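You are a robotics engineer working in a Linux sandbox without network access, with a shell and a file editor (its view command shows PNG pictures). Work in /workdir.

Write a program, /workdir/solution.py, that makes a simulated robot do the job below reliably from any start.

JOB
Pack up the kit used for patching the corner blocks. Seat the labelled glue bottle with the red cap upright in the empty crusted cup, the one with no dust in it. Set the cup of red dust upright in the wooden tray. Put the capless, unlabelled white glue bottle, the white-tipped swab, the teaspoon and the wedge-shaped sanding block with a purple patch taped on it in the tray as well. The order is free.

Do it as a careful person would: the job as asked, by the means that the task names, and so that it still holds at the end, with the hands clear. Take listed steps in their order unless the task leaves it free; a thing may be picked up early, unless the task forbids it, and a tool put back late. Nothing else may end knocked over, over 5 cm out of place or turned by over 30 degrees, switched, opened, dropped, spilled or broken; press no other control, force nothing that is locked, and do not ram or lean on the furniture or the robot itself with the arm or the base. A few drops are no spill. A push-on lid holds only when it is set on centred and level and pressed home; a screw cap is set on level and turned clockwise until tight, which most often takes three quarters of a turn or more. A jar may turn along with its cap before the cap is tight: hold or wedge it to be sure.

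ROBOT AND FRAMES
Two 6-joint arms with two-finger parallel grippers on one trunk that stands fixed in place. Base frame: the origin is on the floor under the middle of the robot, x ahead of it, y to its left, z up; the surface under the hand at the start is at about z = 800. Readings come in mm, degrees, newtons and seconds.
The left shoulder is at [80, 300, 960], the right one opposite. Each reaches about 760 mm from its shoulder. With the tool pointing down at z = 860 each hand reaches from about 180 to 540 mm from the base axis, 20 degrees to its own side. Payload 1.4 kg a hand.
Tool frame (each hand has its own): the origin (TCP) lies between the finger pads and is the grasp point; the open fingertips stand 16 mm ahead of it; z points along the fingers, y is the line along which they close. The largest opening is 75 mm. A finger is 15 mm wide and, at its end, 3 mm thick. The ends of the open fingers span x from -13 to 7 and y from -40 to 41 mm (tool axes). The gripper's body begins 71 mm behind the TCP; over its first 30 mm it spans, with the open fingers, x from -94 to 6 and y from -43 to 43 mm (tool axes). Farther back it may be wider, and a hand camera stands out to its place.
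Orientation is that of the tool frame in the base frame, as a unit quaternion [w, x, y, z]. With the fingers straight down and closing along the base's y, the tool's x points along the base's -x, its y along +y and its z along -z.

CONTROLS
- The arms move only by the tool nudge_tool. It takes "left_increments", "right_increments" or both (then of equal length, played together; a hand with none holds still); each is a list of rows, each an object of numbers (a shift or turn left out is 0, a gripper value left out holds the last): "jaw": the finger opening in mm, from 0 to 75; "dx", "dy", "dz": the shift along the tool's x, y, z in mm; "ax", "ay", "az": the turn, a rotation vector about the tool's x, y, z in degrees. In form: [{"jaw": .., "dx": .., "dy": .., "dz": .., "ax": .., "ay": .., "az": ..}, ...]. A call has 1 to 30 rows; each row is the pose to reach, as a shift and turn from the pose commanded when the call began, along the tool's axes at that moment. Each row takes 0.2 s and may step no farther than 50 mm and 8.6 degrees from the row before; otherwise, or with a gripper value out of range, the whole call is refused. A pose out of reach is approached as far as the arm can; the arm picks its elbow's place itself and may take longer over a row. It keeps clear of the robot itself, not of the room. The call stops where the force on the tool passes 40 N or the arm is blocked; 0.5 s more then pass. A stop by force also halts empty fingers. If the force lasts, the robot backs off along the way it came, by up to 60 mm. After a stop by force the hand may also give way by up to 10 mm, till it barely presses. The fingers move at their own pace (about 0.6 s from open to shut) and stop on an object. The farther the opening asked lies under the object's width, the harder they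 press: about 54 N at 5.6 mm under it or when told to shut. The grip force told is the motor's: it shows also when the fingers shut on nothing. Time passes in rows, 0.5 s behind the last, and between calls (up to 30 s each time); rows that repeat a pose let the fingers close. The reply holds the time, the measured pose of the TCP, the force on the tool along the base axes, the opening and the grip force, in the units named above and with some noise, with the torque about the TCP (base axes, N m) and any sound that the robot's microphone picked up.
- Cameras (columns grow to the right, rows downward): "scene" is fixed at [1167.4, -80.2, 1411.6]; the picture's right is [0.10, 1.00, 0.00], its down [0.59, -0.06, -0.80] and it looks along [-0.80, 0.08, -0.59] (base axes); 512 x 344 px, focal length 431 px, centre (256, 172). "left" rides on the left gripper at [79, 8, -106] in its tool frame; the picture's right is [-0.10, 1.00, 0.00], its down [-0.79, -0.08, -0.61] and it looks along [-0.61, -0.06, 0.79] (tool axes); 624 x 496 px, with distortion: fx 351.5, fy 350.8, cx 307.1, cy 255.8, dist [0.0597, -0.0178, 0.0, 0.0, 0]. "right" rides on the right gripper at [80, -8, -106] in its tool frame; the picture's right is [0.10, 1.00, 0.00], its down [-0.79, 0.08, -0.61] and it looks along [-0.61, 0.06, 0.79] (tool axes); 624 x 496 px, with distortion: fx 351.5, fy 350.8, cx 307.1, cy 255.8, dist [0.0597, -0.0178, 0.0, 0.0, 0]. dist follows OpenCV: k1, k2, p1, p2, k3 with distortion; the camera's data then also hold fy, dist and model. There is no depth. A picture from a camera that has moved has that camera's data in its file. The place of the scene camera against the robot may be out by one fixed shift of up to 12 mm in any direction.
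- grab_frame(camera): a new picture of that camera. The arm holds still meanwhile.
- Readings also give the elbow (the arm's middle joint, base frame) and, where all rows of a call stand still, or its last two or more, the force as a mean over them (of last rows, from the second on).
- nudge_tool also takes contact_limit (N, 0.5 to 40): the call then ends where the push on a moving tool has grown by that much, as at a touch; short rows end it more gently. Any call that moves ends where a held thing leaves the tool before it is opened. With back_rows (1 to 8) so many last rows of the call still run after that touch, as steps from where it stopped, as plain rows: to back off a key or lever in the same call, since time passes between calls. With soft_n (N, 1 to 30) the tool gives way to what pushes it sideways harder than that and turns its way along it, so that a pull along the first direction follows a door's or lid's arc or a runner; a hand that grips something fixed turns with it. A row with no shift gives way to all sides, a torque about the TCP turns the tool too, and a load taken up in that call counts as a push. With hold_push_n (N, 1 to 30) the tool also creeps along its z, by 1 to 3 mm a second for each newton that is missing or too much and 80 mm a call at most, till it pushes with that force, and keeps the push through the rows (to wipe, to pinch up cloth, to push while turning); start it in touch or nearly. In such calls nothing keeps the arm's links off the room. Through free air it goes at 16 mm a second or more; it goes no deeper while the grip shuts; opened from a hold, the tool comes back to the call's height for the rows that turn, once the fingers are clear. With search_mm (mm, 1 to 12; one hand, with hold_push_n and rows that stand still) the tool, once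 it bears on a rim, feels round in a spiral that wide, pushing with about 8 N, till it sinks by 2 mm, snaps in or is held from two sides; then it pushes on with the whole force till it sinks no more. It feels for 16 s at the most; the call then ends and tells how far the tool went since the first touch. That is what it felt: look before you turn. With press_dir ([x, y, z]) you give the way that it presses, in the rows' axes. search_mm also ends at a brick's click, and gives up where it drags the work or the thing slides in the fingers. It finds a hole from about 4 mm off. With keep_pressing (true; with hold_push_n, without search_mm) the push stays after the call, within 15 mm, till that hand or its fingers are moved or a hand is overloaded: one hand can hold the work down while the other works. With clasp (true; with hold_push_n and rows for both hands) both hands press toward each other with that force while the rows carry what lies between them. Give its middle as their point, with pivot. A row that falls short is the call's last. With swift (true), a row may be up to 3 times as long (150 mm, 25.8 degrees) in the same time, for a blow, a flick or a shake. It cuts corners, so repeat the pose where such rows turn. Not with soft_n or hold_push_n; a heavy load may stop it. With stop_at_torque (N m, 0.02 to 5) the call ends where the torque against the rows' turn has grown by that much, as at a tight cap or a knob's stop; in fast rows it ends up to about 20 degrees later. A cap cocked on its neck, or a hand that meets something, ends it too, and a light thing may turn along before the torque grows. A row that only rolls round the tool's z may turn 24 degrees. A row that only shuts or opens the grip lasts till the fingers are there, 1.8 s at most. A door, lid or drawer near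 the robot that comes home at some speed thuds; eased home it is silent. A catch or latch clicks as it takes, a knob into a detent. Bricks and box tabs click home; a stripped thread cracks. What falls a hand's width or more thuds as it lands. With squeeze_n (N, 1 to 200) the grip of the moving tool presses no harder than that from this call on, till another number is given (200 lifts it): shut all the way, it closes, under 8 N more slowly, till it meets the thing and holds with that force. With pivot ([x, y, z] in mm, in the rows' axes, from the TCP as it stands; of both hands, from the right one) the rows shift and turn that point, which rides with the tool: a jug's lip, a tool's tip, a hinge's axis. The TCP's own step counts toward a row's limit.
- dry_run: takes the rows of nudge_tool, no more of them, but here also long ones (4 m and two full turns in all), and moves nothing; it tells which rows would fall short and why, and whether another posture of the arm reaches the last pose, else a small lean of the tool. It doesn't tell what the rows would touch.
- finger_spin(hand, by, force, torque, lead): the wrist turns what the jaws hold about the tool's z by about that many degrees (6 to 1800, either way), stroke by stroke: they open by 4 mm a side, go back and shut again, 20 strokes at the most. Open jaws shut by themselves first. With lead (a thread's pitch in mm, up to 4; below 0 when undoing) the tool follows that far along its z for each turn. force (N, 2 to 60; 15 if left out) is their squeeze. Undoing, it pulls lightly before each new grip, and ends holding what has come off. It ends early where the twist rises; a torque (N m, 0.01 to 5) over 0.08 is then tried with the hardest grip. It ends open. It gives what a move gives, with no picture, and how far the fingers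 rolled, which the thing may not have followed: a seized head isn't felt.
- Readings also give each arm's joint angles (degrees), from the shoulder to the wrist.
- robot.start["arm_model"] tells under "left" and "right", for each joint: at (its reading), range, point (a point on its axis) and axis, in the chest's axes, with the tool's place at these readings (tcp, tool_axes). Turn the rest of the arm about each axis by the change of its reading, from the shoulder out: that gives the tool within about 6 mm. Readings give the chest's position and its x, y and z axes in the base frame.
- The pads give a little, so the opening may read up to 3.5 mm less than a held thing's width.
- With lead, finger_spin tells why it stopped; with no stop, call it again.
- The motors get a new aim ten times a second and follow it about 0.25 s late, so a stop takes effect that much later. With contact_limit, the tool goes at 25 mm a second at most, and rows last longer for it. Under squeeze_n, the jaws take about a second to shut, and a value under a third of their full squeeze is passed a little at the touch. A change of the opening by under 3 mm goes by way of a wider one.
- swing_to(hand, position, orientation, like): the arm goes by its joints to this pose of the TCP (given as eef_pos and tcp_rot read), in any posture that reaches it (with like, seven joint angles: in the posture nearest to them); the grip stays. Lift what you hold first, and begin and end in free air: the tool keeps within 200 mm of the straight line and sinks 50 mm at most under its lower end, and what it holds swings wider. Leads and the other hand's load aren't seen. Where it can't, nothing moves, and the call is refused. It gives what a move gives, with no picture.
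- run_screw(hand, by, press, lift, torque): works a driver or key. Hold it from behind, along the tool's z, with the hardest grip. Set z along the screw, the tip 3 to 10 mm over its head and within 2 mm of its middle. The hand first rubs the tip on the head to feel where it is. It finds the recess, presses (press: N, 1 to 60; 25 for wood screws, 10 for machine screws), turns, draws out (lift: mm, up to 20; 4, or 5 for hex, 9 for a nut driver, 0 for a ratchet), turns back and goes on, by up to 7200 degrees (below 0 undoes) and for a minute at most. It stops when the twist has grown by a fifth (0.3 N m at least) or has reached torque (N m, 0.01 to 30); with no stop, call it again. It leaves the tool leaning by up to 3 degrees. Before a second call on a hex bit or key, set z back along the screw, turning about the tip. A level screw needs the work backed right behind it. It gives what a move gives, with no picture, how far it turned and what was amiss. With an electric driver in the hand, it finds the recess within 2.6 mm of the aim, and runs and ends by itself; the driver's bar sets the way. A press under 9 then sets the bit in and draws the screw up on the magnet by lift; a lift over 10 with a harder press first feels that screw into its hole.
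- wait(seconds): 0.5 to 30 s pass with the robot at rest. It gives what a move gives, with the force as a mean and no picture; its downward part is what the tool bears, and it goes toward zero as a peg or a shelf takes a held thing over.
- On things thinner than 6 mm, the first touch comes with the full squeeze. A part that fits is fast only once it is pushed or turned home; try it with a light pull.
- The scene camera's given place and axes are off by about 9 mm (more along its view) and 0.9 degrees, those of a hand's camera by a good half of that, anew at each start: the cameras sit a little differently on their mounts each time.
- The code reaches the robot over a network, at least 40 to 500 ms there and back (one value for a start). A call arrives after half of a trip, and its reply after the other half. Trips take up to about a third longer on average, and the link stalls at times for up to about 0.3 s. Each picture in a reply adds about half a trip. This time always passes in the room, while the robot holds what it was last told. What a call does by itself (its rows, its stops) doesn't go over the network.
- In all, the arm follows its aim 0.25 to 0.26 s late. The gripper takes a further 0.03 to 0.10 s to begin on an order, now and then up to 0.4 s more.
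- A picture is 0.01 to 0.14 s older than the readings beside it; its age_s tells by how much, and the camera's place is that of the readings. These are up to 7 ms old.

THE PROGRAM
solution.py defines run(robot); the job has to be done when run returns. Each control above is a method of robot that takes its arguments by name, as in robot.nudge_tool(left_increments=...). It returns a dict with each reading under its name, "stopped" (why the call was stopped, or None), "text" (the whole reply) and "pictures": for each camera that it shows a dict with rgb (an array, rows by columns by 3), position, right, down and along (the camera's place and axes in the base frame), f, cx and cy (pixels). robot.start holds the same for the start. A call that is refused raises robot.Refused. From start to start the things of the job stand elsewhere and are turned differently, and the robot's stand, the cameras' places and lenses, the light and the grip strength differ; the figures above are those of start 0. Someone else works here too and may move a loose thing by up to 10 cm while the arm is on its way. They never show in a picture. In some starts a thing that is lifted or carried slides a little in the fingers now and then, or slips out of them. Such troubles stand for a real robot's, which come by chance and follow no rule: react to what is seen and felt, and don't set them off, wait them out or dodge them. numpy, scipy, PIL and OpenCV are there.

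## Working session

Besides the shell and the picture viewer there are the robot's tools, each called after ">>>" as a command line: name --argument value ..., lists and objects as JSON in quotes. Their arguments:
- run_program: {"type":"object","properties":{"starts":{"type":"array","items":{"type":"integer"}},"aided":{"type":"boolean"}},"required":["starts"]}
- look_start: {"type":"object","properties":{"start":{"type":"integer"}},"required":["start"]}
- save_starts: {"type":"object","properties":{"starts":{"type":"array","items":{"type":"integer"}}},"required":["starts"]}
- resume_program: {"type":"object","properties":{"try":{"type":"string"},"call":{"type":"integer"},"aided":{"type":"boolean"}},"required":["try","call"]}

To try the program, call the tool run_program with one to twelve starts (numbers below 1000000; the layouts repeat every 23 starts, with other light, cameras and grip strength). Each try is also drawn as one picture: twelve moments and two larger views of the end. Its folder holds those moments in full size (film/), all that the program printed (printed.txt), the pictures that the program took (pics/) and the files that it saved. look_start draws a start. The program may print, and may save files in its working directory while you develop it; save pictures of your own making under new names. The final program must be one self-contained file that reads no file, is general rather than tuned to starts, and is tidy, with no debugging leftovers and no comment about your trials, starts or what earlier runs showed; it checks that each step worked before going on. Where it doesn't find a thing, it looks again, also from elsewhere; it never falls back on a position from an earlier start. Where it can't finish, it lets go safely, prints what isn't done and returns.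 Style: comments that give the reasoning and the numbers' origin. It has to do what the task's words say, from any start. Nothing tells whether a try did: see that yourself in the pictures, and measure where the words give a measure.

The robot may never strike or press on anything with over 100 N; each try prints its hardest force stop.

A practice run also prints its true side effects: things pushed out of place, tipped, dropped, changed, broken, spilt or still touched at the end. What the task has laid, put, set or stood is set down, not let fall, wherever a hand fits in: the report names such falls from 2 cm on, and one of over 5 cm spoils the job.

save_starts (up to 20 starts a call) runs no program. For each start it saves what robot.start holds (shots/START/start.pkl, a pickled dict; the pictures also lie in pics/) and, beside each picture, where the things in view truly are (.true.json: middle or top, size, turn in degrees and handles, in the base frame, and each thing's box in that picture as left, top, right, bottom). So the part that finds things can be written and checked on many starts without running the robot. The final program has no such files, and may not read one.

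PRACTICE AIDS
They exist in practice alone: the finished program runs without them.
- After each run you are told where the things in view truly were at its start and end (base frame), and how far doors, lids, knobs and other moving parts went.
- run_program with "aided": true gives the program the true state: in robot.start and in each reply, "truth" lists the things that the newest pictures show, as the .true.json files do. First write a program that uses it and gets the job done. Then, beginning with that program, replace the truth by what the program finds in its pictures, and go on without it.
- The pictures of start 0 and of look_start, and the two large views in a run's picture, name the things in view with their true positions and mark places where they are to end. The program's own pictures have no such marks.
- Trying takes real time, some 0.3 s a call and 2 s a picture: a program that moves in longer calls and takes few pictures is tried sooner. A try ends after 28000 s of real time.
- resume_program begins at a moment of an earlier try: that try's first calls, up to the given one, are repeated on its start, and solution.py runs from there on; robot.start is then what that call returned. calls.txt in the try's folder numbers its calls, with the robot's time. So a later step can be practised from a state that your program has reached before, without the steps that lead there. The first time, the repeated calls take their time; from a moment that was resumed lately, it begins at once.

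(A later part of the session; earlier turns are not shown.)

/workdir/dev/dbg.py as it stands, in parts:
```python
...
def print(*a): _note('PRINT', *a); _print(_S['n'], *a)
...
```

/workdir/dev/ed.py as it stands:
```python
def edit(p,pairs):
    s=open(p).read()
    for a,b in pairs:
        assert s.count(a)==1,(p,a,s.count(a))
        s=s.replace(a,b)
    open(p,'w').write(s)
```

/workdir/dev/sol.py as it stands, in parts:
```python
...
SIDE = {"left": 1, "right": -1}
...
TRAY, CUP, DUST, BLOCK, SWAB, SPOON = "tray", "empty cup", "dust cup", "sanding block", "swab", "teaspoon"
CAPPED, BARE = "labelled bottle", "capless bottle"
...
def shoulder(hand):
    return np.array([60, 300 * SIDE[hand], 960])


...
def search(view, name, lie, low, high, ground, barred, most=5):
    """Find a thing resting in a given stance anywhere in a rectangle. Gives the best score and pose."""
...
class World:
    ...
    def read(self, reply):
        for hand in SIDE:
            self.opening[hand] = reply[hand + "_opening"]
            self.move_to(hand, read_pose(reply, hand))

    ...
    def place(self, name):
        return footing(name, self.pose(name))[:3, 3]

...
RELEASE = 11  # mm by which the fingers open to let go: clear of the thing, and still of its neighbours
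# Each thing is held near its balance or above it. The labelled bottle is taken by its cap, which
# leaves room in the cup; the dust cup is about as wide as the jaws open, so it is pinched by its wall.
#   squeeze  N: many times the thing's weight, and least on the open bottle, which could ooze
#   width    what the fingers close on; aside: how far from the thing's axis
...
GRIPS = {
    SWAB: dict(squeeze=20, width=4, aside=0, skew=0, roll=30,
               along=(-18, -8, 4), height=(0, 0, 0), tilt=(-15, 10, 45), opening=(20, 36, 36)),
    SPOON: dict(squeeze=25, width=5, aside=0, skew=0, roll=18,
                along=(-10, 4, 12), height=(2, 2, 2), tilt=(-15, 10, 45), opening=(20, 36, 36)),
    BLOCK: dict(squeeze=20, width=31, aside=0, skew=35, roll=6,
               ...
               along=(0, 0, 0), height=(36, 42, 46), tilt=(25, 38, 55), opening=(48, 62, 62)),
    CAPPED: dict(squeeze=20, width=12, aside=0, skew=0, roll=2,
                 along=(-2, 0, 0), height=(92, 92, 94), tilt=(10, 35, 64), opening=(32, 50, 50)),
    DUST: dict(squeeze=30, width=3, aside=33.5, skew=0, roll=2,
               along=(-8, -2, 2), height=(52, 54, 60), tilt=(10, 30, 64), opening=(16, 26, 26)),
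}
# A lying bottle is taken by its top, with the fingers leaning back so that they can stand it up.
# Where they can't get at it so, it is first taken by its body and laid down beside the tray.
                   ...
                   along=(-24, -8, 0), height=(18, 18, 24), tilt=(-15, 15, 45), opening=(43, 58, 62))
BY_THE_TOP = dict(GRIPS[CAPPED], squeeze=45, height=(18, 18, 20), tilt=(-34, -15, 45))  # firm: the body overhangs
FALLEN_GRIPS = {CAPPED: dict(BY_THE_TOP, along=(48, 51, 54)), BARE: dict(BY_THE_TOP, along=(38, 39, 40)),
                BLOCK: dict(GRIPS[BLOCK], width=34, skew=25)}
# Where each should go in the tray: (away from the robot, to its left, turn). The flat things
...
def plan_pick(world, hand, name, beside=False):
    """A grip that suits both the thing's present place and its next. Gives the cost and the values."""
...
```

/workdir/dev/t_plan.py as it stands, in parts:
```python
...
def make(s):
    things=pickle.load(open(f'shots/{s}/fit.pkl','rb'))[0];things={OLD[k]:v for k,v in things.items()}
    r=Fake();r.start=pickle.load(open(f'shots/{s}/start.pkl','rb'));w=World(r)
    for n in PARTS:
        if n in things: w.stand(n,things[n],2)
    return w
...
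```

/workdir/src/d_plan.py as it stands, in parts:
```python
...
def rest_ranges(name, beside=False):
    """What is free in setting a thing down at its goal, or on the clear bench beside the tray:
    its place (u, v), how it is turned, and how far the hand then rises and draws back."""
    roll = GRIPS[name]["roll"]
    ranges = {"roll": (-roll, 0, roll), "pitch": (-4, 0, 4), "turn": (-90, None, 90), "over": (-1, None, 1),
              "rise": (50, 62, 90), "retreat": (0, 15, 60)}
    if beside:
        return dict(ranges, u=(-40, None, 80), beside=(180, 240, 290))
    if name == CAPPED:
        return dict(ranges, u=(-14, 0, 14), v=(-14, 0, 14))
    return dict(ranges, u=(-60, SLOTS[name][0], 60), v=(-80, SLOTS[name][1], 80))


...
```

```bash
cd /workdir && python3 build.py dbg && cat build.py && ls dev && cat dev/dbg*.py 2>/dev/null | head -120
```

```text
import glob,sys
src=''.join(open(f).read() for f in sorted(glob.glob('/workdir/src/[a-z]_*.py')))
open('/workdir/dev/sol.py','w').write(src)
mode=sys.argv[1] if len(sys.argv)>1 else None
if mode=='final': open('/workdir/solution.py','w').write(src)
elif mode: open('/workdir/solution.py','w').write(src+'\n\n'+open(f'/workdir/dev/{mode}.py').read())
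__pycache__
camfit.py
col.pkl
colstat.py
crops.py
dbg.py
decoy.pkl
drop.py
ed.py
fingerfit.py
fitshots.py
held.py
io_.py
kin.py
mont.py
mv.py
n.sh
ov.py
probe_tail.py
replay_old.py
search.pkl
shapefit.py
sheet.py
show.py
snaps.py
sol.py
spoonfit.py
t_carry.py
t_decoy.py
t_dry.py
t_fall.py
t_first.py
t_held.py
t_joint.py
t_look.py
t_moves.py
t_plan.py
t_rival.py
t_scene.py
t_search.py
t_short.py
t_world.py
tips.py
u.py
unused.py
v.py
# ---- development wrapper (not part of the final program)
import pickle, time, traceback
np.set_printoptions(suppress=True, linewidth=200, precision=1)
_LOG, _TXT, _S = [], [], {'n': 0, 'truth': {}, 'view': None, 'clock': 0}
_AB = {TRAY: 'T', CUP: 'C', DUST: 'D', CAPPED: 'L', BARE: 'B', BLOCK: 'K', SWAB: 'W', SPOON: 'S'}
_NM = {'wooden tray': TRAY, 'bottle cup': CUP, 'red dust cup': DUST, 'labelled thin-glue bottle': CAPPED, 'bare thin-glue bottle': BARE, 'taped sanding block': BLOCK, 'glue swab': SWAB, 'teaspoon': SPOON}
def lean(pose): return np.degrees(np.arccos(np.clip(pose[..., 2, 2], -1, 1)))
def _note(*a): _TXT.append('%3d ' % _S['n'] + ' '.join(str(x) for x in a))
class _Proxy:
    def __init__(s, robot):
        s.r = robot; s.Refused = robot.Refused; s.start = s.clean('start', {}, robot.start)
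    def clean(s, name, k, r):
        r = dict(r); l = dict(r); l['pictures'] = {c: {a: b for a, b in p.items() if a != 'rgb'} for c, p in r.get('pictures', {}).items()}
        _LOG.append((name, k, l)); tr = r.pop('truth', None)
        if name in ('grab_frame', 'start'): _S['truth'] = {_NM[t['name']]: t for t in tr or [] if t['name'] in _NM and 'centre' in t and 'size' in t}
        if name == 'grab_frame': _S['rgb'] = r['pictures'][k['camera']]['rgb']
        extra = [x for x in r.get('text', '').split('\n') if not x.startswith(('clock', 'left', 'right', 'chest')) and name == 'nudge_tool']
        if extra or r.get('stopped'): _note('   !!', r.get('stopped'), ' / '.join(extra)[:300])
        _S['last'] = r if 'clock' in r else _S.get('last'); return r
    def __getattr__(s, name):
        def f(**k):
            _S['n'] += 1; return s.clean(name, k, getattr(s.r, name)(**k))
        return f
def _wrap(owner, name, after):
    f = getattr(owner, name) if owner else globals()[name]
    def g(*a, **k):
        r = f(*a, **k); after(r, *a, **k); return r
    setattr(owner, name, g) if owner else globals().__setitem__(name, g)
def _aim(r, w, view, cam):
    if _S['view'] is not view: _S['view'] = view; _S['pre'] = view.pose.copy()
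def _look(sc, w, cam, *a, **k):
    v = _S['view']; d = to_six(inv(_S['pre']) @ w.camera(cam)); out = []
    for n, s in sc.items():
        t = _S['truth'].get(n); e = ''
        if t and n in w.anchor:
            c = apply(w.pose(n), [[0, 0, {TRAY: 25, CUP: 31, DUST: 32, CAPPED: 52, BARE: 52, BLOCK: 18, SWAB: 4, SPOON: 7}[n]]])[0]; e = '/%.0f' % norm(c - t['centre'])
            if n in w.holder: e += '(dz%.0f tilt %.0f vs %s)' % (c[2] - t['centre'][2], lean(w.pose(n)), t['tilt'])
        out.append('%s%s%.2f%s' % (_AB[n], '*' * (n in w.holder), s, e))
    _note('look', cam[0], 'corr %.1f %.1f' % (norm(d[:3]), norm(d[3:])), ' '.join(out))
    im = _S['rgb'][:, :, ::-1].copy(); w.aim(v, cam)
    for n in w.anchor:
        o = Outline(v, n, w.pose(n), spacing=5)
        for u in v.pixels(o.points, w.pose(n)): cv2.circle(im, (int(u[0] * 16), int(u[1] * 16)), 14, (0, 255, 0) if sc.get(n, 0) > 0 else (0, 0, 255), -1, cv2.LINE_AA, 4)
    cv2.imwrite('o%03d.jpg' % _S['n'], im, [cv2.IMWRITE_JPEG_QUALITY, 85])
def _moved(tag):
    def f(r, arm, goal, *a, **k):
        g = goal[-1] if tag == 'glide' else goal; p = arm.world.pose(arm.hand); L = _S['last']
        _note(' ', tag, arm.hand[0], g[:3, 3].round(), 'err', p[:3, 3] - g[:3, 3], 'lag', (arm.aim - arm.world.joints[arm.hand]), 'Fz', L[arm.hand + '_force'][2], 'op', L[arm.hand + '_opening'])
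    return f
def _fmt(v): return ' '.join('%s=%.0f' % (k, x) for k, x in v.items())
_wrap(Arm, 'settle', _moved('settle')); _wrap(World, 'aim', _aim); _wrap(World, 'look', _look); _wrap(Arm, 'glide', _moved('glide'))
_wrap(Arm, 'grip', lambda r, arm, jaw, *a, **k: _note('  grip', round(jaw), "->", arm.world.opening[arm.hand], _S['last'][arm.hand + '_grip_force']))
_wrap(None, 'plan_pick', lambda r, w, h, n, *a, **k: _note('PICK', h[0], n, '%.1f' % r[0], _fmt(r[1])))
_wrap(None, 'plan_rest', lambda r, w, h, n, *a, **k: _note('REST', h[0], n, '%.1f' % r[0], _fmt(r[-1])))
_wrap(None, 'plan_travel', lambda r, *a, **k: r[0] > 3 and _note('  travel cost %.1f' % r[0]))
_wrap(World, 'stand', lambda r, w, n, *a, **k: _note('  stand', n, w.place(n).round(), [i for i, l in enumerate(STANCES[n]) if l is w.anchor[n]]))
import copy
_SNAP, _snap0 = [], World.snap
def _snap(w, cam):
    _SNAP.append((_S['n'] + 1, cam, copy.deepcopy({k: v for k, v in w.__dict__.items() if k != 'robot'}))); return _snap0(w, cam)
World.snap = _snap
_wrap(World, 'relocate', lambda r, w, n, *a, **k: _note('  RELOCATE', n))
_run, _print = run, print
def print(*a): _note('PRINT', *a); _print(_S['n'], *a)
def run(robot):
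    t = time.process_time()
    try: _run(_Proxy(robot))
    except Exception: _note(traceback.format_exc()); _print(traceback.format_exc()[-600:])
    _note('cpu', round(time.process_time() - t), 'clock', _S['last']['clock'])
    open('notes.txt', 'w').write('\n'.join(_TXT) + '\n'); pickle.dump(_LOG, open('log.pkl', 'wb')); pickle.dump(_SNAP, open('snap.pkl', 'wb'))
```

>>> run_program --starts '[94]' --aided true

```text
start 94: the program ran to its end; ended at 400 s after 141 calls; force stops 0; side effects: none; picture: runs/022_start94/film.png
truly, at the start (base frame, mm): labelled thin-glue bottle middle [589.0, -285.0, 852.0], turned 139.0 degrees; taped sanding block middle [708.0, 164.0, 818.0], turned -165.0 degrees; wooden tray top [520.0, 20.0, 808.0], turned -92.0 degrees; red dust cup middle [697.0, 46.0, 832.0], turned -44.0 degrees; bare thin-glue bottle middle [585.0, 259.0, 852.0], turned -126.0 degrees; teaspoon middle [456.0, -331.0, 807.0], turned -180.0 degrees; glue swab middle [545.0, -191.0, 804.0], turned -21.0 degrees; nozzle cap middle [589.0, -285.0, 895.0], turned 139.0 degrees; wooden tray middle [520.0, 20.0, 825.0], turned -90.0 degrees; bottle cup middle [690.0, -80.0, 831.0], turned -90.0 degrees
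truly, at the end (base frame, mm): labelled thin-glue bottle middle [689.0, -82.0, 856.0], turned 154.0 degrees; bottle cup top [690.0, -82.0, 803.0], turned -90.0 degrees; taped sanding block middle [539.0, 52.0, 826.0], turned 103.0 degrees; wooden tray top [520.0, 20.0, 808.0], turned -92.0 degrees; red dust cup middle [556.0, -36.0, 840.0], turned -40.0 degrees; bare thin-glue bottle middle [565.0, 78.0, 860.0], turned -135.0 degrees; teaspoon middle [499.0, 34.0, 815.0], turned -85.0 degrees; glue swab middle [475.0, 22.0, 812.0], turned 96.0 degrees
truly, parts that move: sander lever turns from 0 (shut) to 9 (open) degrees: -0 at the start, -0 to -0 on the way, -0 at the end; sander pad turns from 0 (shut) to 360 (open) degrees: 0 at the start, 0 to 0 on the way, 0 at the end
```

```bash
cd /workdir && sed -n 45,72p runs/022_start94/calls.txt | cut -c1-200; awk '$1>=48 && $1<=72' runs/022_start94/notes.txt | cut -c1-220
```

```text
45 130.4 s nudge_tool
46 133.4 s nudge_tool
47 135.1 s nudge_tool
48 135.4 s grab_frame
49 144.2 s nudge_tool
50 144.6 s grab_frame
51 149.9 s nudge_tool
52 150.3 s grab_frame
53 153.0 s nudge_tool
54 155.1 s nudge_tool
55 155.5 s grab_frame
56 158.8 s nudge_tool
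57 159.1 s grab_frame
58 164.5 s nudge_tool
59 166.6 s nudge_tool
60 166.9 s grab_frame
61 173.1 s nudge_tool
62 173.4 s grab_frame
63 177.8 s nudge_tool
64 178.1 s grab_frame
65 181.8 s nudge_tool
66 183.3 s nudge_tool
67 186.2 s nudge_tool
68 187.8 s nudge_tool
69 188.2 s grab_frame
70 196.7 s nudge_tool
71 198.6 s nudge_tool
72 205.0 s nudge_tool
 48 look r corr 0.7 0.4 T0.71/6 K0.72/8 W0.76/5 S0.55/5
 49   glide r [ 472. -290.  990.] err [-0.6 -1.8 -1.7] lag [-0.2  0.6 -0.8  0.4 -0.   0.3] Fz -1.2 op 74.5
 50 look r corr 1.2 0.5 C0.73/10 D0.65/9 L0.69/7
 50 PICK r labelled bottle 0.2 along=-0 height=92 tilt=56 opening=50 roll=-0 pitch=-0 turn=1 over=1 rise=61 retreat=15 u=-2 v=0 skew=0 heading=1 flip=0 up=69 back=25
 51   glide r [ 557. -289.  961.] err [-0.4 -0.6 -1.7] lag [-0.3  0.6  0.4 -0.4  0.4 -0.1] Fz 0.3 op 74.5
 52 look r corr 1.4 0.2 C0.62/10 L0.61/8
 53   grip 50 -> 49.7 0.1
 54   glide r [ 573. -288.  916.] err [-2.8  0.2 -3. ] lag [-0.1  0.8  0.2 -0.8  0.1  0.5] Fz 1.6 op 49.7
 55 look r corr 0.9 0.1 C0.56/10 L0.56/7
 56   glide r [ 582. -288.  892.] err [-0.9 -0.3 -1.4] lag [-0.   0.6 -0.4 -0.9  0.1  0.5] Fz 0.8 op 49.7
 56   settle r [ 582. -288.  892.] err [-0.9 -0.3 -1.4] lag [-0.   0.6 -0.4 -0.9  0.1  0.5] Fz 0.8 op 49.7
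 57 look r corr 0.8 0.1 C0.61/10 L0.47/7
 58   grip 0 -> 10.8 25.8
 59   glide r [ 571. -289.  923.] err [-2.3  0.1 -5.7] lag [-0.  -1.1 -0.1  0.  -0.2 -0.1] Fz -2.5 op 10.8
 60 look r corr 0.3 0.3 C0.57/10 L*0.49/6(dz0 tilt 2 vs 1)
 60 REST r labelled bottle 0.0 roll=-0 pitch=-0 turn=-1 over=1 rise=62 retreat=15 u=-0 v=-0
 61   glide r [681. -86. 958.] err [-2.2 -2.9 -7.8] lag [ 0.3  0.4  0.2 -1.2 -0.2  0.3] Fz 1.1 op 10.8
 62 look r corr 2.9 0.4 C0.65/9 D0.62/9 L*0.40/7(dz-2 tilt 2 vs 1)
 63   glide r [682. -85. 909.] err [-2.4 -0.9 -5.5] lag [ 0.2  0.5  0.3 -1.  -0.3  0.1] Fz 1.2 op 10.8
 64 look r corr 1.0 0.2 C0.61/10 D0.63/9 L*0.34/7(dz-2 tilt 1 vs 1)
 65   glide r [681. -85. 894.] err [ 0.6 -0.8  2.7] lag [ 0.3  1.   0.4 -0.2 -0.4 -0. ] Fz 2.6 op 10.8
 66   grip 22 -> 21.7 0.1
 66   stand labelled bottle [683. -86. 803.] [0]
 67   glide r [667. -91. 957.] err [-0.1 -0.4 -5.8] lag [ 0.3 -1.  -1.2  1.1 -0.4  0.1] Fz -2.8 op 21.7
 68   grip 75 -> 74.5 0.1
 69 look r corr 1.2 0.2 C0.65/10 D0.62/10 L0.56/7
 71   glide r [ 174. -545. 1030.] err [-0.1 -0.1  1.2] lag [ 0.  -0.2  0.1  0.4  0.1  0.2] Fz 3.4 op 74.5
 72   glide l [467. 132. 990.] err [0.6 0.3 0.4] lag [-0.4  0.6 -0.3  0.3  0.  -0. ] Fz -3.6 op 74.9
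```

```bash
cd /workdir && python3 - <<'E'
import glob,re
rows=[]
for f in sorted(glob.glob('runs/*/notes.txt')):
    L=open(f).read().split('\n'); cur=None
    for i,l in enumerate(L):
        m=re.search(r'PICK (\w) (labelled bottle|capless bottle) ([\d.]+) along=(-?\d+) height=(-?\d+) tilt=(-?\d+)',l)
        if 'PICK' in l: cur=m.groups() if m else None
        m=re.search(r'grip 0 -> ([\d.]+) ([\d.]+)',l)
        if m and cur: rows.append((f.split('/')[1],)+cur+m.groups()); 
        if 'pop' in l: print(f,l)
        if 'RELOCATE labelled' in l: print(f,l)
print(len(rows))
for r in rows:
    if r[2].startswith('capless') and abs(int(r[4]))>20: print(r)
    if r[2].startswith('label') and abs(int(r[4]))>20: print(r)
import numpy as np
T=[(int(r[6]),float(r[7])) for r in rows if r[2].startswith('label') and abs(int(r[4]))<5]
print(len(T),sorted(t for t,_ in T)); print(sorted(o for _,o in T))
E
grep -l "heard" runs/*/notes.txt | head -30; grep -h "heard" runs/*/notes.txt | sed 's/.*heard/heard/' | sort | uniq -c
```

```text
runs/008_start9/notes.txt  72   RELOCATE labelled bottle
runs/009_start18/notes.txt  65   RELOCATE labelled bottle
runs/010_start2/notes.txt  62   RELOCATE labelled bottle
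runs/012_start51/notes.txt  83   RELOCATE labelled bottle
runs/013_start47/notes.txt 114   RELOCATE labelled bottle
runs/013_start55/notes.txt 105   RELOCATE labelled bottle
runs/013_start57/notes.txt 115   RELOCATE labelled bottle
112
('012_start51', 'r', 'labelled bottle', '0.3', '51', '18', '-34', '10.4', '40.1')
('012_start51', 'l', 'capless bottle', '0.1', '39', '18', '4', '12.0', '42.6')
('012_start51', 'l', 'capless bottle', '0.1', '39', '18', '-19', '12.3', '42.3')
('013_start47', 'r', 'labelled bottle', '1.1', '52', '18', '-7', '10.5', '38.8')
('013_start49', 'l', 'capless bottle', '0.0', '39', '18', '-20', '12.5', '38.3')
('013_start55', 'r', 'labelled bottle', '1.1', '52', '18', '-7', '10.6', '40.4')
('013_start57', 'r', 'labelled bottle', '0.0', '51', '18', '-16', '10.6', '39.2')
('013_start57', 'r', 'capless bottle', '23.5', '38', '18', '38', '0.0', '44.5')
('013_start57', 'l', 'capless bottle', '0.1', '39', '18', '-19', '12.2', '42.1')
47 [35, 36, 38, 38, 38, 38, 39, 39, 40, 40, 40, 40, 40, 44, 44, 44, 44, 44, 44, 44, 45, 45, 46, 46, 47, 47, 48, 48, 48, 50, 51, 51, 51, 51, 52, 52, 53, 53, 54, 56, 56, 56, 56, 57, 57, 58, 59]
[0.0, 0.0, 0.0, 0.0, 10.6, 10.7, 10.7, 10.8, 10.8, 10.8, 10.8, 10.8, 10.8, 10.8, 10.8, 10.8, 10.8, 10.8, 10.8, 10.8, 10.8, 10.8, 10.9, 10.9, 10.9, 11.3, 11.5, 11.8, 11.9, 11.9, 11.9, 11.9, 12.0, 12.0, 12.0, 12.0, 12.0, 12.0, 12.0, 12.1, 12.2, 12.2, 12.3, 12.4, 12.4, 12.4, 12.5]
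runs/009_start0/notes.txt
runs/012_start47/notes.txt
runs/013_start47/notes.txt
runs/013_start57/notes.txt
      4 heard: thud
      1 heard: thud / stopped in row 10 (right hand): the held thing left the tool; the commanded pose is now the measured one
```

```bash
cd /workdir && for x in "008_start9 72" "009_start18 65" "010_start2 62"; do set -- $x; echo == $1; awk -v a=$2 '$1>=a-8 && $1<=a+3' runs/$1/notes.txt | cut -c1-170; done; python3 - <<'E'
import glob,re
for f in sorted(glob.glob('runs/*/notes.txt')):
    L=open(f).read().split('\n'); cur=None
    for i,l in enumerate(L):
        m=re.search(r'PICK (\w) (labelled bottle) ([\d.]+) along=(-?\d+) height=(-?\d+) tilt=(-?\d+)',l)
        if 'PICK' in l: cur=m.groups() if m else None
        m=re.search(r'grip 0 -> ([\d.]+) ([\d.]+)',l)
        if m and cur and abs(int(cur[3]))<5 and float(m.group(1))>0: print(f.split('/')[1],cur[3:],m.groups(),end=' | ')
E
```

```text
== 008_start9
 64   glide r [ 419. -305.  990.] err [-0.4 -1.2 -2.2] lag [-0.   0.7 -0.9  0.7 -0.5  0.5] Fz -2.7 op 74.7
 65 look r corr 1.2 0.4 C0.69/7 L0.68/3
 65 PICK r labelled bottle 0.0 along=0 height=92 tilt=38 opening=50 roll=-0 pitch=-0 turn=1 over=-1 rise=70 retreat=16 u=0 v=-1 skew=0 heading=-5 flip=-1 up=70 back=24
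 65 PICK r labelled bottle 0.0 along=-0 height=92 tilt=38 opening=50 roll=-0 pitch=-0 turn=4 over=-1 rise=68 retreat=15 u=-0 v=0 skew=0 heading=-1 flip=-0 up=70 back=24
 66   glide r [ 505. -305.  962.] err [-1.5  0.7 -2.9] lag [-0.1  0.8 -1.2 -0.   0.   0.1] Fz -2.2 op 74.7
 67 look r corr 1.7 0.5 C0.69/9 L0.68/3
 68   grip 50 -> 49.5 0.2
 69   glide r [ 521. -306.  916.] err [-1.1 -0.3 -1.8] lag [-0.2  0.6  0.3 -0.4  0.3 -0.3] Fz 2.2 op 49.5
 70 look r corr 1.7 0.1 L0.63/2
 71   glide r [ 530. -306.  892.] err [-1.  -0.9 -0.9] lag [-0.1  0.7  0.4 -0.5 -0.2 -0.3] Fz 1.3 op 49.5
 72   stand labelled bottle [ 527. -307.  800.]
 72   RELOCATE labelled bottle
 72 look r corr 1.2 0.6 L0.54/4
 73   grip 0 -> 12.0 17.2
 74   glide r [ 504. -305.  962.] err [-1.2  1.5 -4.2] lag [-0.1 -1.  -0.8  0.4 -0.   0.2] Fz -4.3 op 12.0
 75 look r corr 1.4 0.4 C0.69/9 L*0.54/3(dz-1 tilt 3 vs 2)
 75 REST r labelled bottle 0.0 roll=0 pitch=0 turn=9 over=-0 rise=70 retreat=15 u=0 v=-0
== 009_start18
 57   glide r [ 589. -206.  892.] err [-2.3 -0.8 -3.8] lag [-0.   0.6  0.1 -0.5 -0.1 -0.3] Fz 1.4 op 50.0
 58 look r corr 0.9 0.1 C0.56/19 D0.50/20 L0.48/16
 59   grip 0 -> 11.9 18.1
 60   glide r [ 566. -210.  962.] err [-1.6  0.6 -4.3] lag [ 0.1 -1.  -0.5 -0.1 -0.5  0.2] Fz -3.4 op 11.9
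 61 look r corr 0.5 0.3 C0.57/19 D0.59/20 L*0.46/15(dz-1 tilt 1 vs 1)
 61 REST r labelled bottle 0.0 roll=0 pitch=-0 turn=-0 over=-0 rise=69 retreat=15 u=-1 v=-0
 62   glide r [ 667. -137.  962.] err [-1.9  0.  -2. ] lag [ 0.2  0.7 -0.6 -0.1  0.1 -0.4] Fz 1.3 op 11.9
 63 look r corr 2.6 0.4 C0.55/18 D0.53/19 L*0.44/15(dz-2 tilt 0 vs 1)
 64   glide r [ 669. -136.  905.] err [-2.3  0.6 -3.2] lag [ 0.1  0.8 -0.2 -0.2 -0.3  0.1] Fz 1.8 op 11.9
 65   RELOCATE labelled bottle
 65 look r corr 1.3 0.1 C0.61/18 D0.60/19 L*0.44/12(dz-2 tilt 8 vs 1)
 66   glide r [ 661. -140.  889.] err [1.3 1.8 1.4] lag [-0.2  0.6  0.7 -0.1  0.   0.3] Fz 0.8 op 11.9
 67   grip 23 -> 22.9 0.1
 67   stand labelled bottle [ 674. -133.  803.]
 68   glide r [ 648. -143.  959.] err [ 0.1  0.4 -2.8] lag [-0.2 -1.  -0.4  0.2 -0.1 -0. ] Fz -2.2 op 22.9
== 010_start2
 54   glide r [ 571. -292.  916.] err [-1.1  0.8 -2.2] lag [ 0.1  0.6  0.3 -0.5 -0.2  0.1] Fz 1.4 op 49.9
 55 look r corr 0.9 0.0 C0.61/13 L0.57/11
 56   glide r [ 581. -292.  891.] err [-0.5  0.9 -1.2] lag [ 0.   0.6 -0.5 -0.5  0.  -0.2] Fz 1.1 op 49.9
 57 look r corr 0.4 0.1 C0.64/13 L0.48/11
 58   grip 0 -> 10.8 21.3
 59   glide r [ 569. -292.  923.] err [-1.6  0.  -4.4] lag [ 0.  -1.  -0.1  0.  -0.2  0.1] Fz -2.7 op 10.8
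 60 look r corr 0.3 0.2 C0.65/13 L*0.49/10(dz0 tilt 2 vs 1)
 60 REST r labelled bottle 0.0 roll=0 pitch=-0 turn=-1 over=0 rise=62 retreat=15 u=-0 v=-0
 61   glide r [680. -90. 959.] err [-2.7 -1.1 -4.2] lag [ 0.2  1.1 -1.7  0.2 -0.3  0.1] Fz -1.8 op 11.0
 62   RELOCATE labelled bottle
 62 look r corr 1.4 0.4 D0.64/13 L*0.56/10(dz-2 tilt 5 vs 0)
 63   glide r [677. -91. 920.] err [-2.2 -1.9 -4.3] lag [-0.   0.7  0.  -0.7 -0.  -0.1] Fz 1.8 op 11.0
 64 look r corr 0.6 0.3 C0.67/13 D0.64/13 L*0.45/11(dz-2 tilt 1 vs 4)
 65   glide r [677. -91. 905.] err [-0.8  0.2  1.4] lag [ 0.3  0.9  0.7 -0.9 -0.8 -0.2] Fz 2.4 op 10.9
007_start21 ('-0', '92', '40') ('11.9', '18.5') | 008_start12 ('-0', '92', '53') ('10.8', '23.5') | 008_start17 ('-0', '92', '36') ('12.4', '16.6') | 008_start5 ('0', '92', '40') ('12.2', '17.6') | 008_start9 ('-0', '92', '38') ('12.0', '17.2') | 009_start0 ('0', '92', '58') ('10.8', '23.6') | 009_start18 ('-0', '92', '51') ('11.9', '18.1') | 009_start2 ('-0', '92', '56') ('10.8', '21.0') | 009_start22 ('-0', '92', '52') ('10.6', '24.0') | 009_start5 ('-0', '92', '40') ('12.4', '19.8') | 009_start9 ('-0', '92', '38') ('12.0', '20.5') | 010_start0 ('0', '92', '57') ('10.8', '25.1') | 010_start2 ('-0', '92', '56') ('10.8', '21.3') | 010_start26 ('-0', '92', '48') ('10.8', '22.3') | 010_start27 ('-0', '92', '44') ('12.0', '19.6') | 010_start29 ('-0', '92', '47') ('10.8', '23.7') | 010_start30 ('-0', '92', '48') ('10.8', '16.3') | 010_start31 ('-0', '92', '47') ('10.9', '23.2') | 011_start24 ('-0', '92', '44') ('12.0', '20.0') | 011_start33 ('-0', '92', '39') ('12.3', '17.5') | 011_start34 ('-0', '92', '44') ('11.9', '19.3') | 011_start36 ('-0', '92', '59') ('10.7', '27.0') | 011_start38 ('-0', '92', '54') ('10.8', '22.4') | 011_start39 ('-0', '92', '46') ('10.8',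 '22.2') | 011_start42 ('-0', '92', '53') ('10.8', '22.3') | 011_start43 ('-0', '92', '51') ('11.3', '19.7') | 012_start47 ('-0', '92', '44') ('11.8', '18.5') | 012_start51 ('-0', '92', '40') ('12.0', '18.0') | 013_start47 ('-0', '92', '44') ('12.1', '18.7') | 013_start49 ('-0', '92', '48') ('10.9', '22.3') | 013_start55 ('-0', '92', '38') ('12.0', '22.7') | 013_start57 ('-0', '92', '45') ('12.0', '16.8') | 015_start62 ('-0', '92', '46') ('10.8', '21.7') | 015_start63 ('0', '92', '35') ('12.2', '16.6') | 015_start64 ('0', '92', '51') ('10.8', '21.2') | 015_start65 ('-0', '92', '52') ('10.9', '22.3') | 015_start66 ('-0', '92', '50') ('11.9', '17.6') | 015_start67 ('-0', '92', '39') ('12.4', '19.4') | 015_start68 ('-0', '92', '51') ('11.5', '19.6') | 015_start69 ('-0', '92', '57') ('10.8', '22.2') | 015_start70 ('-0', '92', '44') ('12.5', '17.3') | 015_start71 ('-0', '92', '56') ('10.7', '21.3') | 022_start94 ('-0', '92', '56') ('10.8', '25.8') | 
```

```bash
cd /workdir && cp -r src /tmp/src_016 && python3 - <<'E'
import sys; sys.path.insert(0,'dev')
from ed import edit
edit('src/d_plan.py',[
("""# Each thing is held near its balance or above it. The labelled bottle is taken by its cap, which
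# leaves room in the cup; the dust cup is about as wide as the jaws open, so it is pinched by its wall.
""","""# Each thing is held near its balance or above it. The labelled bottle is taken by its neck, since the
# cup leaves no room beside its body and its cap is only pushed on: the fingers' lower edges, 7 mm under
# the TCP, must cross the neck (72 to 81 mm up) while their tips pass over the shoulder. The dust cup is
# about as wide as the jaws open, so it is pinched by its wall.
"""),
("""    CAPPED: dict(squeeze=20, width=12, aside=0, skew=0, roll=2,
                 along=(-2, 0, 0), height=(92, 92, 94), tilt=(10, 35, 64), opening=(32, 50, 50)),
""","""    CAPPED: dict(squeeze=20, width=13, aside=0, skew=0, roll=2,
                 along=(-2, 0, 0), height=(86, 86, 88), tilt=(38, 46, 64), opening=(32, 50, 50)),
"""),
("""# A lying bottle is taken by its top, with the fingers leaning back so that they can stand it up.""",
 """# A lying bottle is taken by its neck, with the fingers leaning back so that they can stand it up."""),
("""BY_THE_TOP = dict(GRIPS[CAPPED], squeeze=45, height=(18, 18, 20), tilt=(-34, -15, 45))  # firm: the body overhangs
FALLEN_GRIPS = {CAPPED: dict(BY_THE_TOP, along=(48, 51, 54)), BARE: dict(BY_THE_TOP, along=(38, 39, 40)),
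""","""BY_THE_NECK = dict(GRIPS[CAPPED], squeeze=45, height=(18, 18, 20), tilt=(-34, -15, 45))  # firm: the body overhangs
FALLEN_GRIPS = {CAPPED: dict(BY_THE_NECK, along=(41, 43, 44)), BARE: dict(BY_THE_NECK, along=(38, 39, 40)),
"""),
])
E
grep -n "BY_THE_TOP" -r src dev/*.py | grep -v sol.py; python3 build.py; cat dev/t_dry.py | head -70; nproc
```

```text
# kinematic dry run of the whole job on the 23 layouts: least true gap along every move
from t_plan import *
import sol
class Robot:
    class Refused(Exception): pass
def job(x):
    s,code=x;exec(code,vars(sol));t0=time.time()
    w=make(s);J=Job.__new__(Job);J.world=w;J.arms={h:Arm(None,w,h) for h in SIDE};J.parked=set();J.lost=set();J.regripped=set();J.tries=Counter()
    w.proven=set(w.anchor);w.look=lambda cam,*f:{n:1. for n in w.anchor};rec=[];st={'tag':'','rows':0}
    def send(arm,aims,jaw=None,**k):
        h=arm.hand;name=w.held(h);st['rows']+=len(aims)
        if jaw is not None: w.opening[h]=max(jaw,GRIPS[st['name']]['width']) if jaw==0 else jaw
        path=np.vstack([w.joints[h],aims]);path=np.array([a+(b-a)*t for a,b in zip(path,path[1:]) for t in(.33,.66,1)])
        if st["tag"]=="travel":
            tools=forward(h,path);pts,rad=hand_points(w.opening[h]);P=apply(tools,pts);best=(99,)
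            for o,p in w.standing().items():
                g=(gap(o,p,P)-rad).min(-1)
                if name: g=np.minimum(g,gap(o,p,apply(tools@w.anchor[name],SKINS[name])).min(-1))
                best=min(best,(round(float(g.min())),AB[o],AB.get(name,"-"),round(float(min(g[0],g[-1]))),h[0])) if g.min()<min(g[0],g[-1])-2 else best
            rec.append(best);st["top"]=max(st.get("top",0),tools[:,2,3].max() if name else 0);st["span"]=max(st.get("span",0),inverse(h,tools)[1].max())
        arm.support=0;arm.aim=aims[-1].copy();w.joints[h]=aims[-1].copy()
    Arm.send=send
    if not hasattr(Arm,'t0'): Arm.t0=Arm.travel
    def travel(a,*x,**k):
        st['tag']='travel';a.t0(*x,**k);st['tag']=''
    Arm.travel=travel
    for h,arm in J.arms.items(): arm.glide([shift(z=90)@w.pose(h)])
    for n in GOALS:
        st['name']=n
        if n in w.anchor:
            try: J.fetch(n)
            except Setback as e: rec.append((-99,str(e)));J.recover()
    return s,sorted(rec)[:3],round(st["top"]),round(st["span"]),st["rows"],round(time.time()-t0)
if __name__=='__main__':
    from multiprocessing import Pool
    for r in Pool(2).map(job,[(s,sys.argv[1] if len(sys.argv)>1 else '') for s in range(23)]): print(*r)
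2
```

```bash
cd /workdir/dev && cat t_plan.py | head -50; cat > t_cap.py <<'E'
from t_plan import *
def one(s):
    w=make(s); out=[]
    if CAPPED not in w.anchor or CUP not in w.anchor: return s,'-'
    for h in SIDE:
        c,v=plan_pick(w,h,CAPPED); out.append('%s %.1f h%.0f t%.0f'%(h[0],c,v['height'],v['tilt']))
    return s,w.place(CAPPED)[:2].round(),w.place(CUP)[:2].round(),*out
if __name__=='__main__':
    from multiprocessing import Pool
    for r in Pool(2).map(one,range(23)): print(*r)
E
time python3 t_cap.py
```

```text
from u import *
AB={TRAY:'T',CUP:'C',DUST:'D',CAPPED:'L',BARE:'B',BLOCK:'K',SWAB:'W',SPOON:'S'};BA={v:k for k,v in AB.items()}
class Fake: pass
def make(s):
    things=pickle.load(open(f'shots/{s}/fit.pkl','rb'))[0];things={OLD[k]:v for k,v in things.items()}
    r=Fake();r.start=pickle.load(open(f'shots/{s}/start.pkl','rb'));w=World(r)
    for n in PARTS:
        if n in things: w.stand(n,things[n],2)
    return w
def job(x):
    s,order,code=x;exec(code,vars(sol))
    w=make(s);out='%2d '%s;C=[]
    for k in order:
        n=BA[k];h='right' if k in 'WSL' else 'left'
        if n not in w.anchor: out+=AB[n]+' -- ';C.append(np.nan);continue
        c,v=plan_pick(w,h,n);g=grip_pose(w,h,n,v);P=rest_pose(w,h,n,g,v);rc=rest_cost(w,h,n,g,v)
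        if k not in 'WSL': out+='%s %4.1f/%4.1f t%2.0f (%3.0f,%3.0f,%3.0f) | '%(AB[n],c,rc,v['tilt'],v['u'],v['v'],v['turn'])
        w.stand(n,P,2);C.append(c)
    return out,C
if __name__=='__main__':
    from multiprocessing import Pool
    order=sys.argv[1];code=sys.argv[2] if len(sys.argv)>2 else ''
    R=Pool(2).map(job,[(s,order,code) for s in range(23)]);print('\n'.join(r[0] for r in R if np.nanmax(r[1])>2.5));C=np.array([r[1] for r in R]);print(order,np.nanmedian(C,0),np.nanmax(C,0))multiprocessing.pool.RemoteTraceback: 
"""
Traceback (most recent call last):
  File "/workdir/dev/t_cap.py", line 3, in one
    w=make(s); out=[]
  File "/workdir/dev/t_plan.py", line 5, in make
    things=pickle.load(open(f'shots/{s}/fit.pkl','rb'))[0];things={OLD[k]:v for k,v in things.items()}
                       ~~~~^^^^^^^^^^^^^^^^^^^^^^^^^^^
FileNotFoundError: [Errno 2] No such file or directory: 'shots/3/fit.pkl'
"""

The above exception was the direct cause of the following exception:

Traceback (most recent call last):
  File "/workdir/dev/t_cap.py", line 10, in <module>
    for r in Pool(2).map(one,range(23)): print(*r)
             ~~~~~~~~~~~^^^^^^^^^^^^^^^
FileNotFoundError: [Errno 2] No such file or directory: 'shots/3/fit.pkl'

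real	0m0.776s
user	0m0.527s
sys	0m0.153s
```

```bash
cd /workdir/dev && time python3 t_dry.py 2>&1 | cut -c1-200
```

```text
multiprocessing.pool.RemoteTraceback: 
"""
Traceback (most recent call last):
  File "/workdir/dev/t_dry.py", line 8, in job
    w=make(s);J=Job.__new__(Job);J.world=w;J.arms={h:Arm(None,w,h) for h in SIDE};J.parked=set();J.lost=set();J.regripped=set();J.tries=Counter()
  File "/workdir/dev/t_plan.py", line 5, in make
    things=pickle.load(open(f'shots/{s}/fit.pkl','rb'))[0];things={OLD[k]:v for k,v in things.items()}
                       ~~~~^^^^^^^^^^^^^^^^^^^^^^^^^^^
FileNotFoundError: [Errno 2] No such file or directory: 'shots/3/fit.pkl'
"""

The above exception was the direct cause of the following exception:

Traceback (most recent call last):
  File "/workdir/dev/t_dry.py", line 36, in <module>
    for r in Pool(2).map(job,[(s,sys.argv[1] if len(sys.argv)>1 else '') for s in range(23)]): print(*r)
             ~~~~~~~~~~~^^^^^^^^^^^^^^^^^^^^^^^^^^^^^^^^^^^^^^^^^^^^^^^^^^^^^^^^^^^^^^^^^^^^^
FileNotFoundError: [Errno 2] No such file or directory: 'shots/3/fit.pkl'
real	0m0.539s
user	0m0.469s
sys	0m0.083s
```

```bash
cd /workdir && time python3 dev/t_cap.py && time python3 dev/t_dry.py 2>&1 | cut -c1-200
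```

```text
0 [ 603. -251.] [690. -80.] l 186.3 h86 t64 r 0.2 h86 t55
1 [ 533. -230.] [ 640. -130.] l 1.4 h86 t64 r 0.0 h86 t46
2 [ 589. -285.] [690. -80.] l 280.9 h86 t64 r 0.2 h86 t55
3 [ 626. -174.] [640. -80.] l 32.8 h86 t64 r 0.0 h86 t48
4 [ 554. -262.] [ 640. -130.] l 59.2 h86 t64 r 0.0 h86 t46
5 [ 507. -297.] [590. -80.] l 47.8 h86 t64 r 0.0 h86 t46
6 [ 629. -224.] [ 640. -130.] l 216.8 h88 t64 r 0.0 h86 t46
7 [ 601. -294.] [640. -80.] l 398.8 h86 t64 r 0.0 h86 t48
8 [ 589. -163.] [640. -80.] l 0.9 h86 t64 r 0.0 h86 t48
9 [ 532. -307.] [590. -80.] l 157.4 h86 t64 r 0.0 h86 t46
10 [ 539. -261.] [590. -80.] l 24.1 h86 t64 r 0.0 h86 t46
11 [ 570. -232.] [640. -80.] l 22.7 h86 t64 r 0.0 h86 t48
12 [ 558. -127.] [640. -30.] l 0.2 h86 t55 r 0.1 h86 t51
13 [ 689. -155.] [690. -80.] l 229.9 h87 t64 r 0.2 h86 t56
14 [561. -74.] [640. -30.] l 0.2 h86 t55 r 0.0 h86 t51
15 [ 589. -171.] [ 690. -130.] l 30.7 h86 t64 r 0.1 h86 t52
16 [ 547. -355.] [ 640. -130.] l 502.5 h86 t64 r 0.0 h86 t46
17 [ 507. -348.] [ 590. -130.] l 268.2 h86 t64 r 0.0 h86 t46
18 [ 605. -203.] [ 690. -130.] l 65.7 h86 t64 r 0.1 h86 t52
19 [ 687. -226.] [ 690. -130.] l 574.9 h86 t64 r 0.1 h86 t53
20 [ 487. -173.] [640. -30.] l 0.2 h86 t55 r 0.0 h86 t50
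21 [ 514. -280.] [590. -80.] l 21.8 h86 t64 r 0.0 h86 t46
22 [ 512. -149.] [640. -80.] l 0.4 h86 t59 r 0.0 h86 t48
0 [(38, 'B', '-', 61, 'l'), (42, 'B', '-', 48, 'l'), (45, 'B', 'D', 66, 'l')] 999 497 672 10
1 [(22, 'L', 'S', 30, 'r'), (42, 'B', '-', 46, 'l'), (48, 'S', '-', 54, 'r')] 995 506 722 7
2 [(36, 'L', 'S', 59, 'r'), (47, 'C', 'D', 51, 'l'), (55, 'B', 'K', 61, 'l')] 997 498 692 9
3 [(39, 'L', 'S', 131, 'r'), (63, 'B', '-', 96, 'l'), (71, 'T', '-', 81, 'l')] 987 497 673 7
4 [(32, 'L', 'S', 55, 'r'), (37, 'B', '-', 46, 'l'), (55, 'B', '-', 101, 'l')] 991 501 695 7
5 [(33, 'L', 'S', 58, 'r'), (45, 'B', '-', 49, 'l'), (50, 'B', '-', 75, 'l')] 997 486 681 7
6 [(17, 'C', 'L', 19, 'r'), (21, 'B', 'K', 44, 'l'), (60, 'B', '-', 68, 'l')] 1008 492 700 7
7 [(15, 'C', 'L', 17, 'r'), (41, 'L', 'W', 45, 'r'), (69, 'L', 'D', 73, 'l')] 991 492 701 7
8 [(15, 'C', 'L', 17, 'r'), (39, 'L', 'S', 143, 'r'), (42, 'B', 'K', 52, 'l')] 995 498 685 7
9 [(33, 'L', '-', 35, 'r'), (40, 'B', 'D', 84, 'l'), (71, 'B', '-', 107, 'l')] 997 486 684 7
10 [(53, 'B', '-', 62, 'l'), (57, 'C', 'D', 60, 'l'), (58, 'B', '-', 131, 'l')] 993 486 684 7
11 [(16, 'C', 'L', 18, 'r'), (49, 'C', 'D', 55, 'l'), (56, 'B', '-', 69, 'l')] 994 494 663 7
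12 [(15, 'C', 'L', 17, 'r'), (25, 'L', 'W', 49, 'r'), (33, 'L', 'S', 122, 'r')] 995 495 710 7
13 [(68, 'B', '-', 84, 'l'), (88, 'B', '-', 110, 'l'), (91, 'B', '-', 103, 'l')] 1005 501 690 7
14 [(26, 'L', 'W', 28, 'r'), (49, 'B', '-', 56, 'l'), (71, 'L', '-', 98, 'r')] 1004 492 649 7
15 [(14, 'C', 'L', 17, 'r'), (25, 'L', 'S', 81, 'r'), (33, 'B', 'K', 40, 'l')] 992 502 719 11
16 [(37, 'B', '-', 48, 'l'), (44, 'B', 'K', 54, 'l'), (53, 'B', '-', 77, 'l')] 990 491 671 7
17 [(56, 'C', 'S', 127, 'r'), (62, 'B', '-', 120, 'l'), (79, 'B', '-', 88, 'l')] 999 488 684 7
18 [(13, 'C', 'L', 18, 'r'), (28, 'C', 'D', 31, 'r'), (34, 'L', 'W', 36, 'r')] 997 496 786 11
19 [(13, 'C', 'L', 19, 'r'), (27, 'B', '-', 30, 'l'), (42, 'B', 'D', 56, 'l')] 999 497 713 7
20 [(16, 'C', 'L', 18, 'r'), (38, 'L', 'S', 46, 'r'), (46, 'B', '-', 76, 'l')] 985 494 706 7
21 [(40, 'B', 'K', 48, 'l'), (62, 'B', '-', 85, 'l'), (65, 'B', '-', 75, 'l')] 990 476 703 7
22 [(32, 'L', 'W', 37, 'r'), (38, 'L', 'S', 78, 'r'), (39, 'T', 'L', 51, 'r')] 1002 491 687 7
real	0m21.575s
user	0m40.689s
sys	0m0.935s

real	1m27.688s
user	2m51.175s
sys	0m0.791s
```

```bash
cd /workdir && python3 - <<'E'
import sys; sys.path.insert(0,'dev')
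from ed import edit
edit('src/d_plan.py',[
("""    if name == CAPPED:
        return dict(ranges, u=(-14, 0, 14), v=(-14, 0, 14))
""","""    if name == CAPPED:  # the cup is 59 mm deep, and a sagging arm must still bring the bottle over its rim
        return dict(ranges, u=(-14, 0, 14), v=(-14, 0, 14), rise=(75, 82, 100))
"""),
])
E
python3 build.py dbg && python3 dev/t_cap.py | cut -c1-100 | awk '{print $1,$(NF-3),$(NF-2),$(NF-1),$NF}' | tr '\n' ';' && python3 dev/t_dry.py 2>&1 | cut -c1-200 && python3 dev/t_fall.py L 20 2>&1 | tail -25 | cut -c1-200
```

```text
0 r 0.2 h86 t56;1 r 0.0 h86 t46;2 r 0.2 h86 t56;3 r 0.0 h86 t49;4 r 0.0 h86 t47;5 r 0.0 h86 t46;6 r 0.0 h86 t47;7 r 0.0 h86 t49;8 r 0.0 h86 t49;9 r 0.0 h86 t46;10 r 0.0 h86 t46;11 r 0.0 h86 t49;12 r 0.1 h86 t51;13 r 0.3 h86 t56;14 r 0.1 h86 t52;15 r 0.1 h86 t54;16 r 0.0 h86 t47;17 r 0.0 h86 t46;18 r 0.1 h86 t54;19 r 0.1 h86 t54;20 r 0.1 h86 t52;21 r 0.0 h86 t46;22 r 0.0 h86 t49;0 [(38, 'B', '-', 61, 'l'), (42, 'B', '-', 48, 'l'), (45, 'B', 'D', 66, 'l')] 997 499 675 11
1 [(22, 'L', 'S', 30, 'r'), (42, 'B', '-', 46, 'l'), (48, 'S', '-', 54, 'r')] 993 506 724 7
2 [(36, 'L', 'S', 59, 'r'), (47, 'C', 'D', 51, 'l'), (55, 'B', 'K', 61, 'l')] 993 498 695 10
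3 [(39, 'L', 'S', 131, 'r'), (46, 'L', '-', 49, 'r'), (63, 'B', '-', 96, 'l')] 997 490 678 8
4 [(32, 'L', 'S', 55, 'r'), (37, 'B', '-', 46, 'l'), (47, 'L', '-', 50, 'r')] 995 501 699 7
5 [(33, 'L', 'S', 58, 'r'), (45, 'B', '-', 49, 'l'), (50, 'B', '-', 75, 'l')] 988 486 685 8
6 [(21, 'B', 'K', 44, 'l'), (46, 'L', '-', 49, 'r'), (60, 'B', '-', 68, 'l')] 1008 488 705 7
7 [(41, 'L', 'W', 45, 'r'), (69, 'L', 'D', 73, 'l'), (71, 'S', '-', 76, 'r')] 994 492 706 7
8 [(39, 'L', 'S', 143, 'r'), (42, 'B', 'K', 52, 'l'), (45, 'L', 'W', 63, 'r')] 1005 498 690 7
9 [(40, 'B', 'D', 84, 'l'), (71, 'B', '-', 107, 'l'), (83, 'B', '-', 96, 'l')] 993 486 687 7
10 [(53, 'B', '-', 62, 'l'), (57, 'C', 'D', 60, 'l'), (58, 'B', '-', 131, 'l')] 994 486 686 7
11 [(49, 'C', 'D', 55, 'l'), (56, 'B', '-', 69, 'l'), (62, 'L', 'W', 70, 'r')] 993 492 668 7
12 [(25, 'L', 'W', 49, 'r'), (33, 'L', 'S', 122, 'r'), (56, 'T', 'L', 77, 'r')] 1007 493 714 7
13 [(12, 'C', 'L', 14, 'r'), (68, 'B', '-', 84, 'l'), (88, 'B', '-', 110, 'l')] 1002 497 691 7
14 [(26, 'L', 'W', 28, 'r'), (49, 'B', '-', 56, 'l'), (71, 'L', '-', 98, 'r')] 998 493 654 7
15 [(25, 'L', 'S', 81, 'r'), (33, 'B', 'K', 40, 'l'), (37, 'L', 'W', 74, 'r')] 997 502 724 10
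16 [(37, 'B', '-', 48, 'l'), (44, 'B', 'K', 54, 'l'), (53, 'B', '-', 77, 'l')] 990 491 675 7
17 [(56, 'C', 'S', 127, 'r'), (62, 'B', '-', 120, 'l'), (79, 'B', '-', 88, 'l')] 996 486 678 8
18 [(28, 'C', 'D', 32, 'r'), (34, 'L', 'W', 36, 'r'), (37, 'L', '-', 66, 'r')] 1001 496 784 13
19 [(27, 'B', '-', 30, 'l'), (42, 'B', 'D', 56, 'l'), (46, 'L', '-', 49, 'r')] 991 497 718 9
20 [(38, 'L', 'S', 46, 'r'), (44, 'L', '-', 46, 'r'), (46, 'B', '-', 76, 'l')] 993 492 711 9
21 [(40, 'B', 'K', 48, 'l'), (62, 'B', '-', 85, 'l'), (65, 'B', '-', 75, 'l')] 1006 476 709 8
22 [(32, 'L', 'W', 37, 'r'), (35, 'T', 'L', 50, 'r'), (38, 'L', 'S', 78, 'r')] 1006 491 689 10
L   0 [ 643. -141.  800.] dir   98 r gap  7 direct 453.5 t-34 l | beside 15.0 t45 turn -90
L  13 [754. -97. 800.] dir  158 r gap  4 direct 291.0 t-34 r | beside 263.0 t45 turn -89
L 18 20
```

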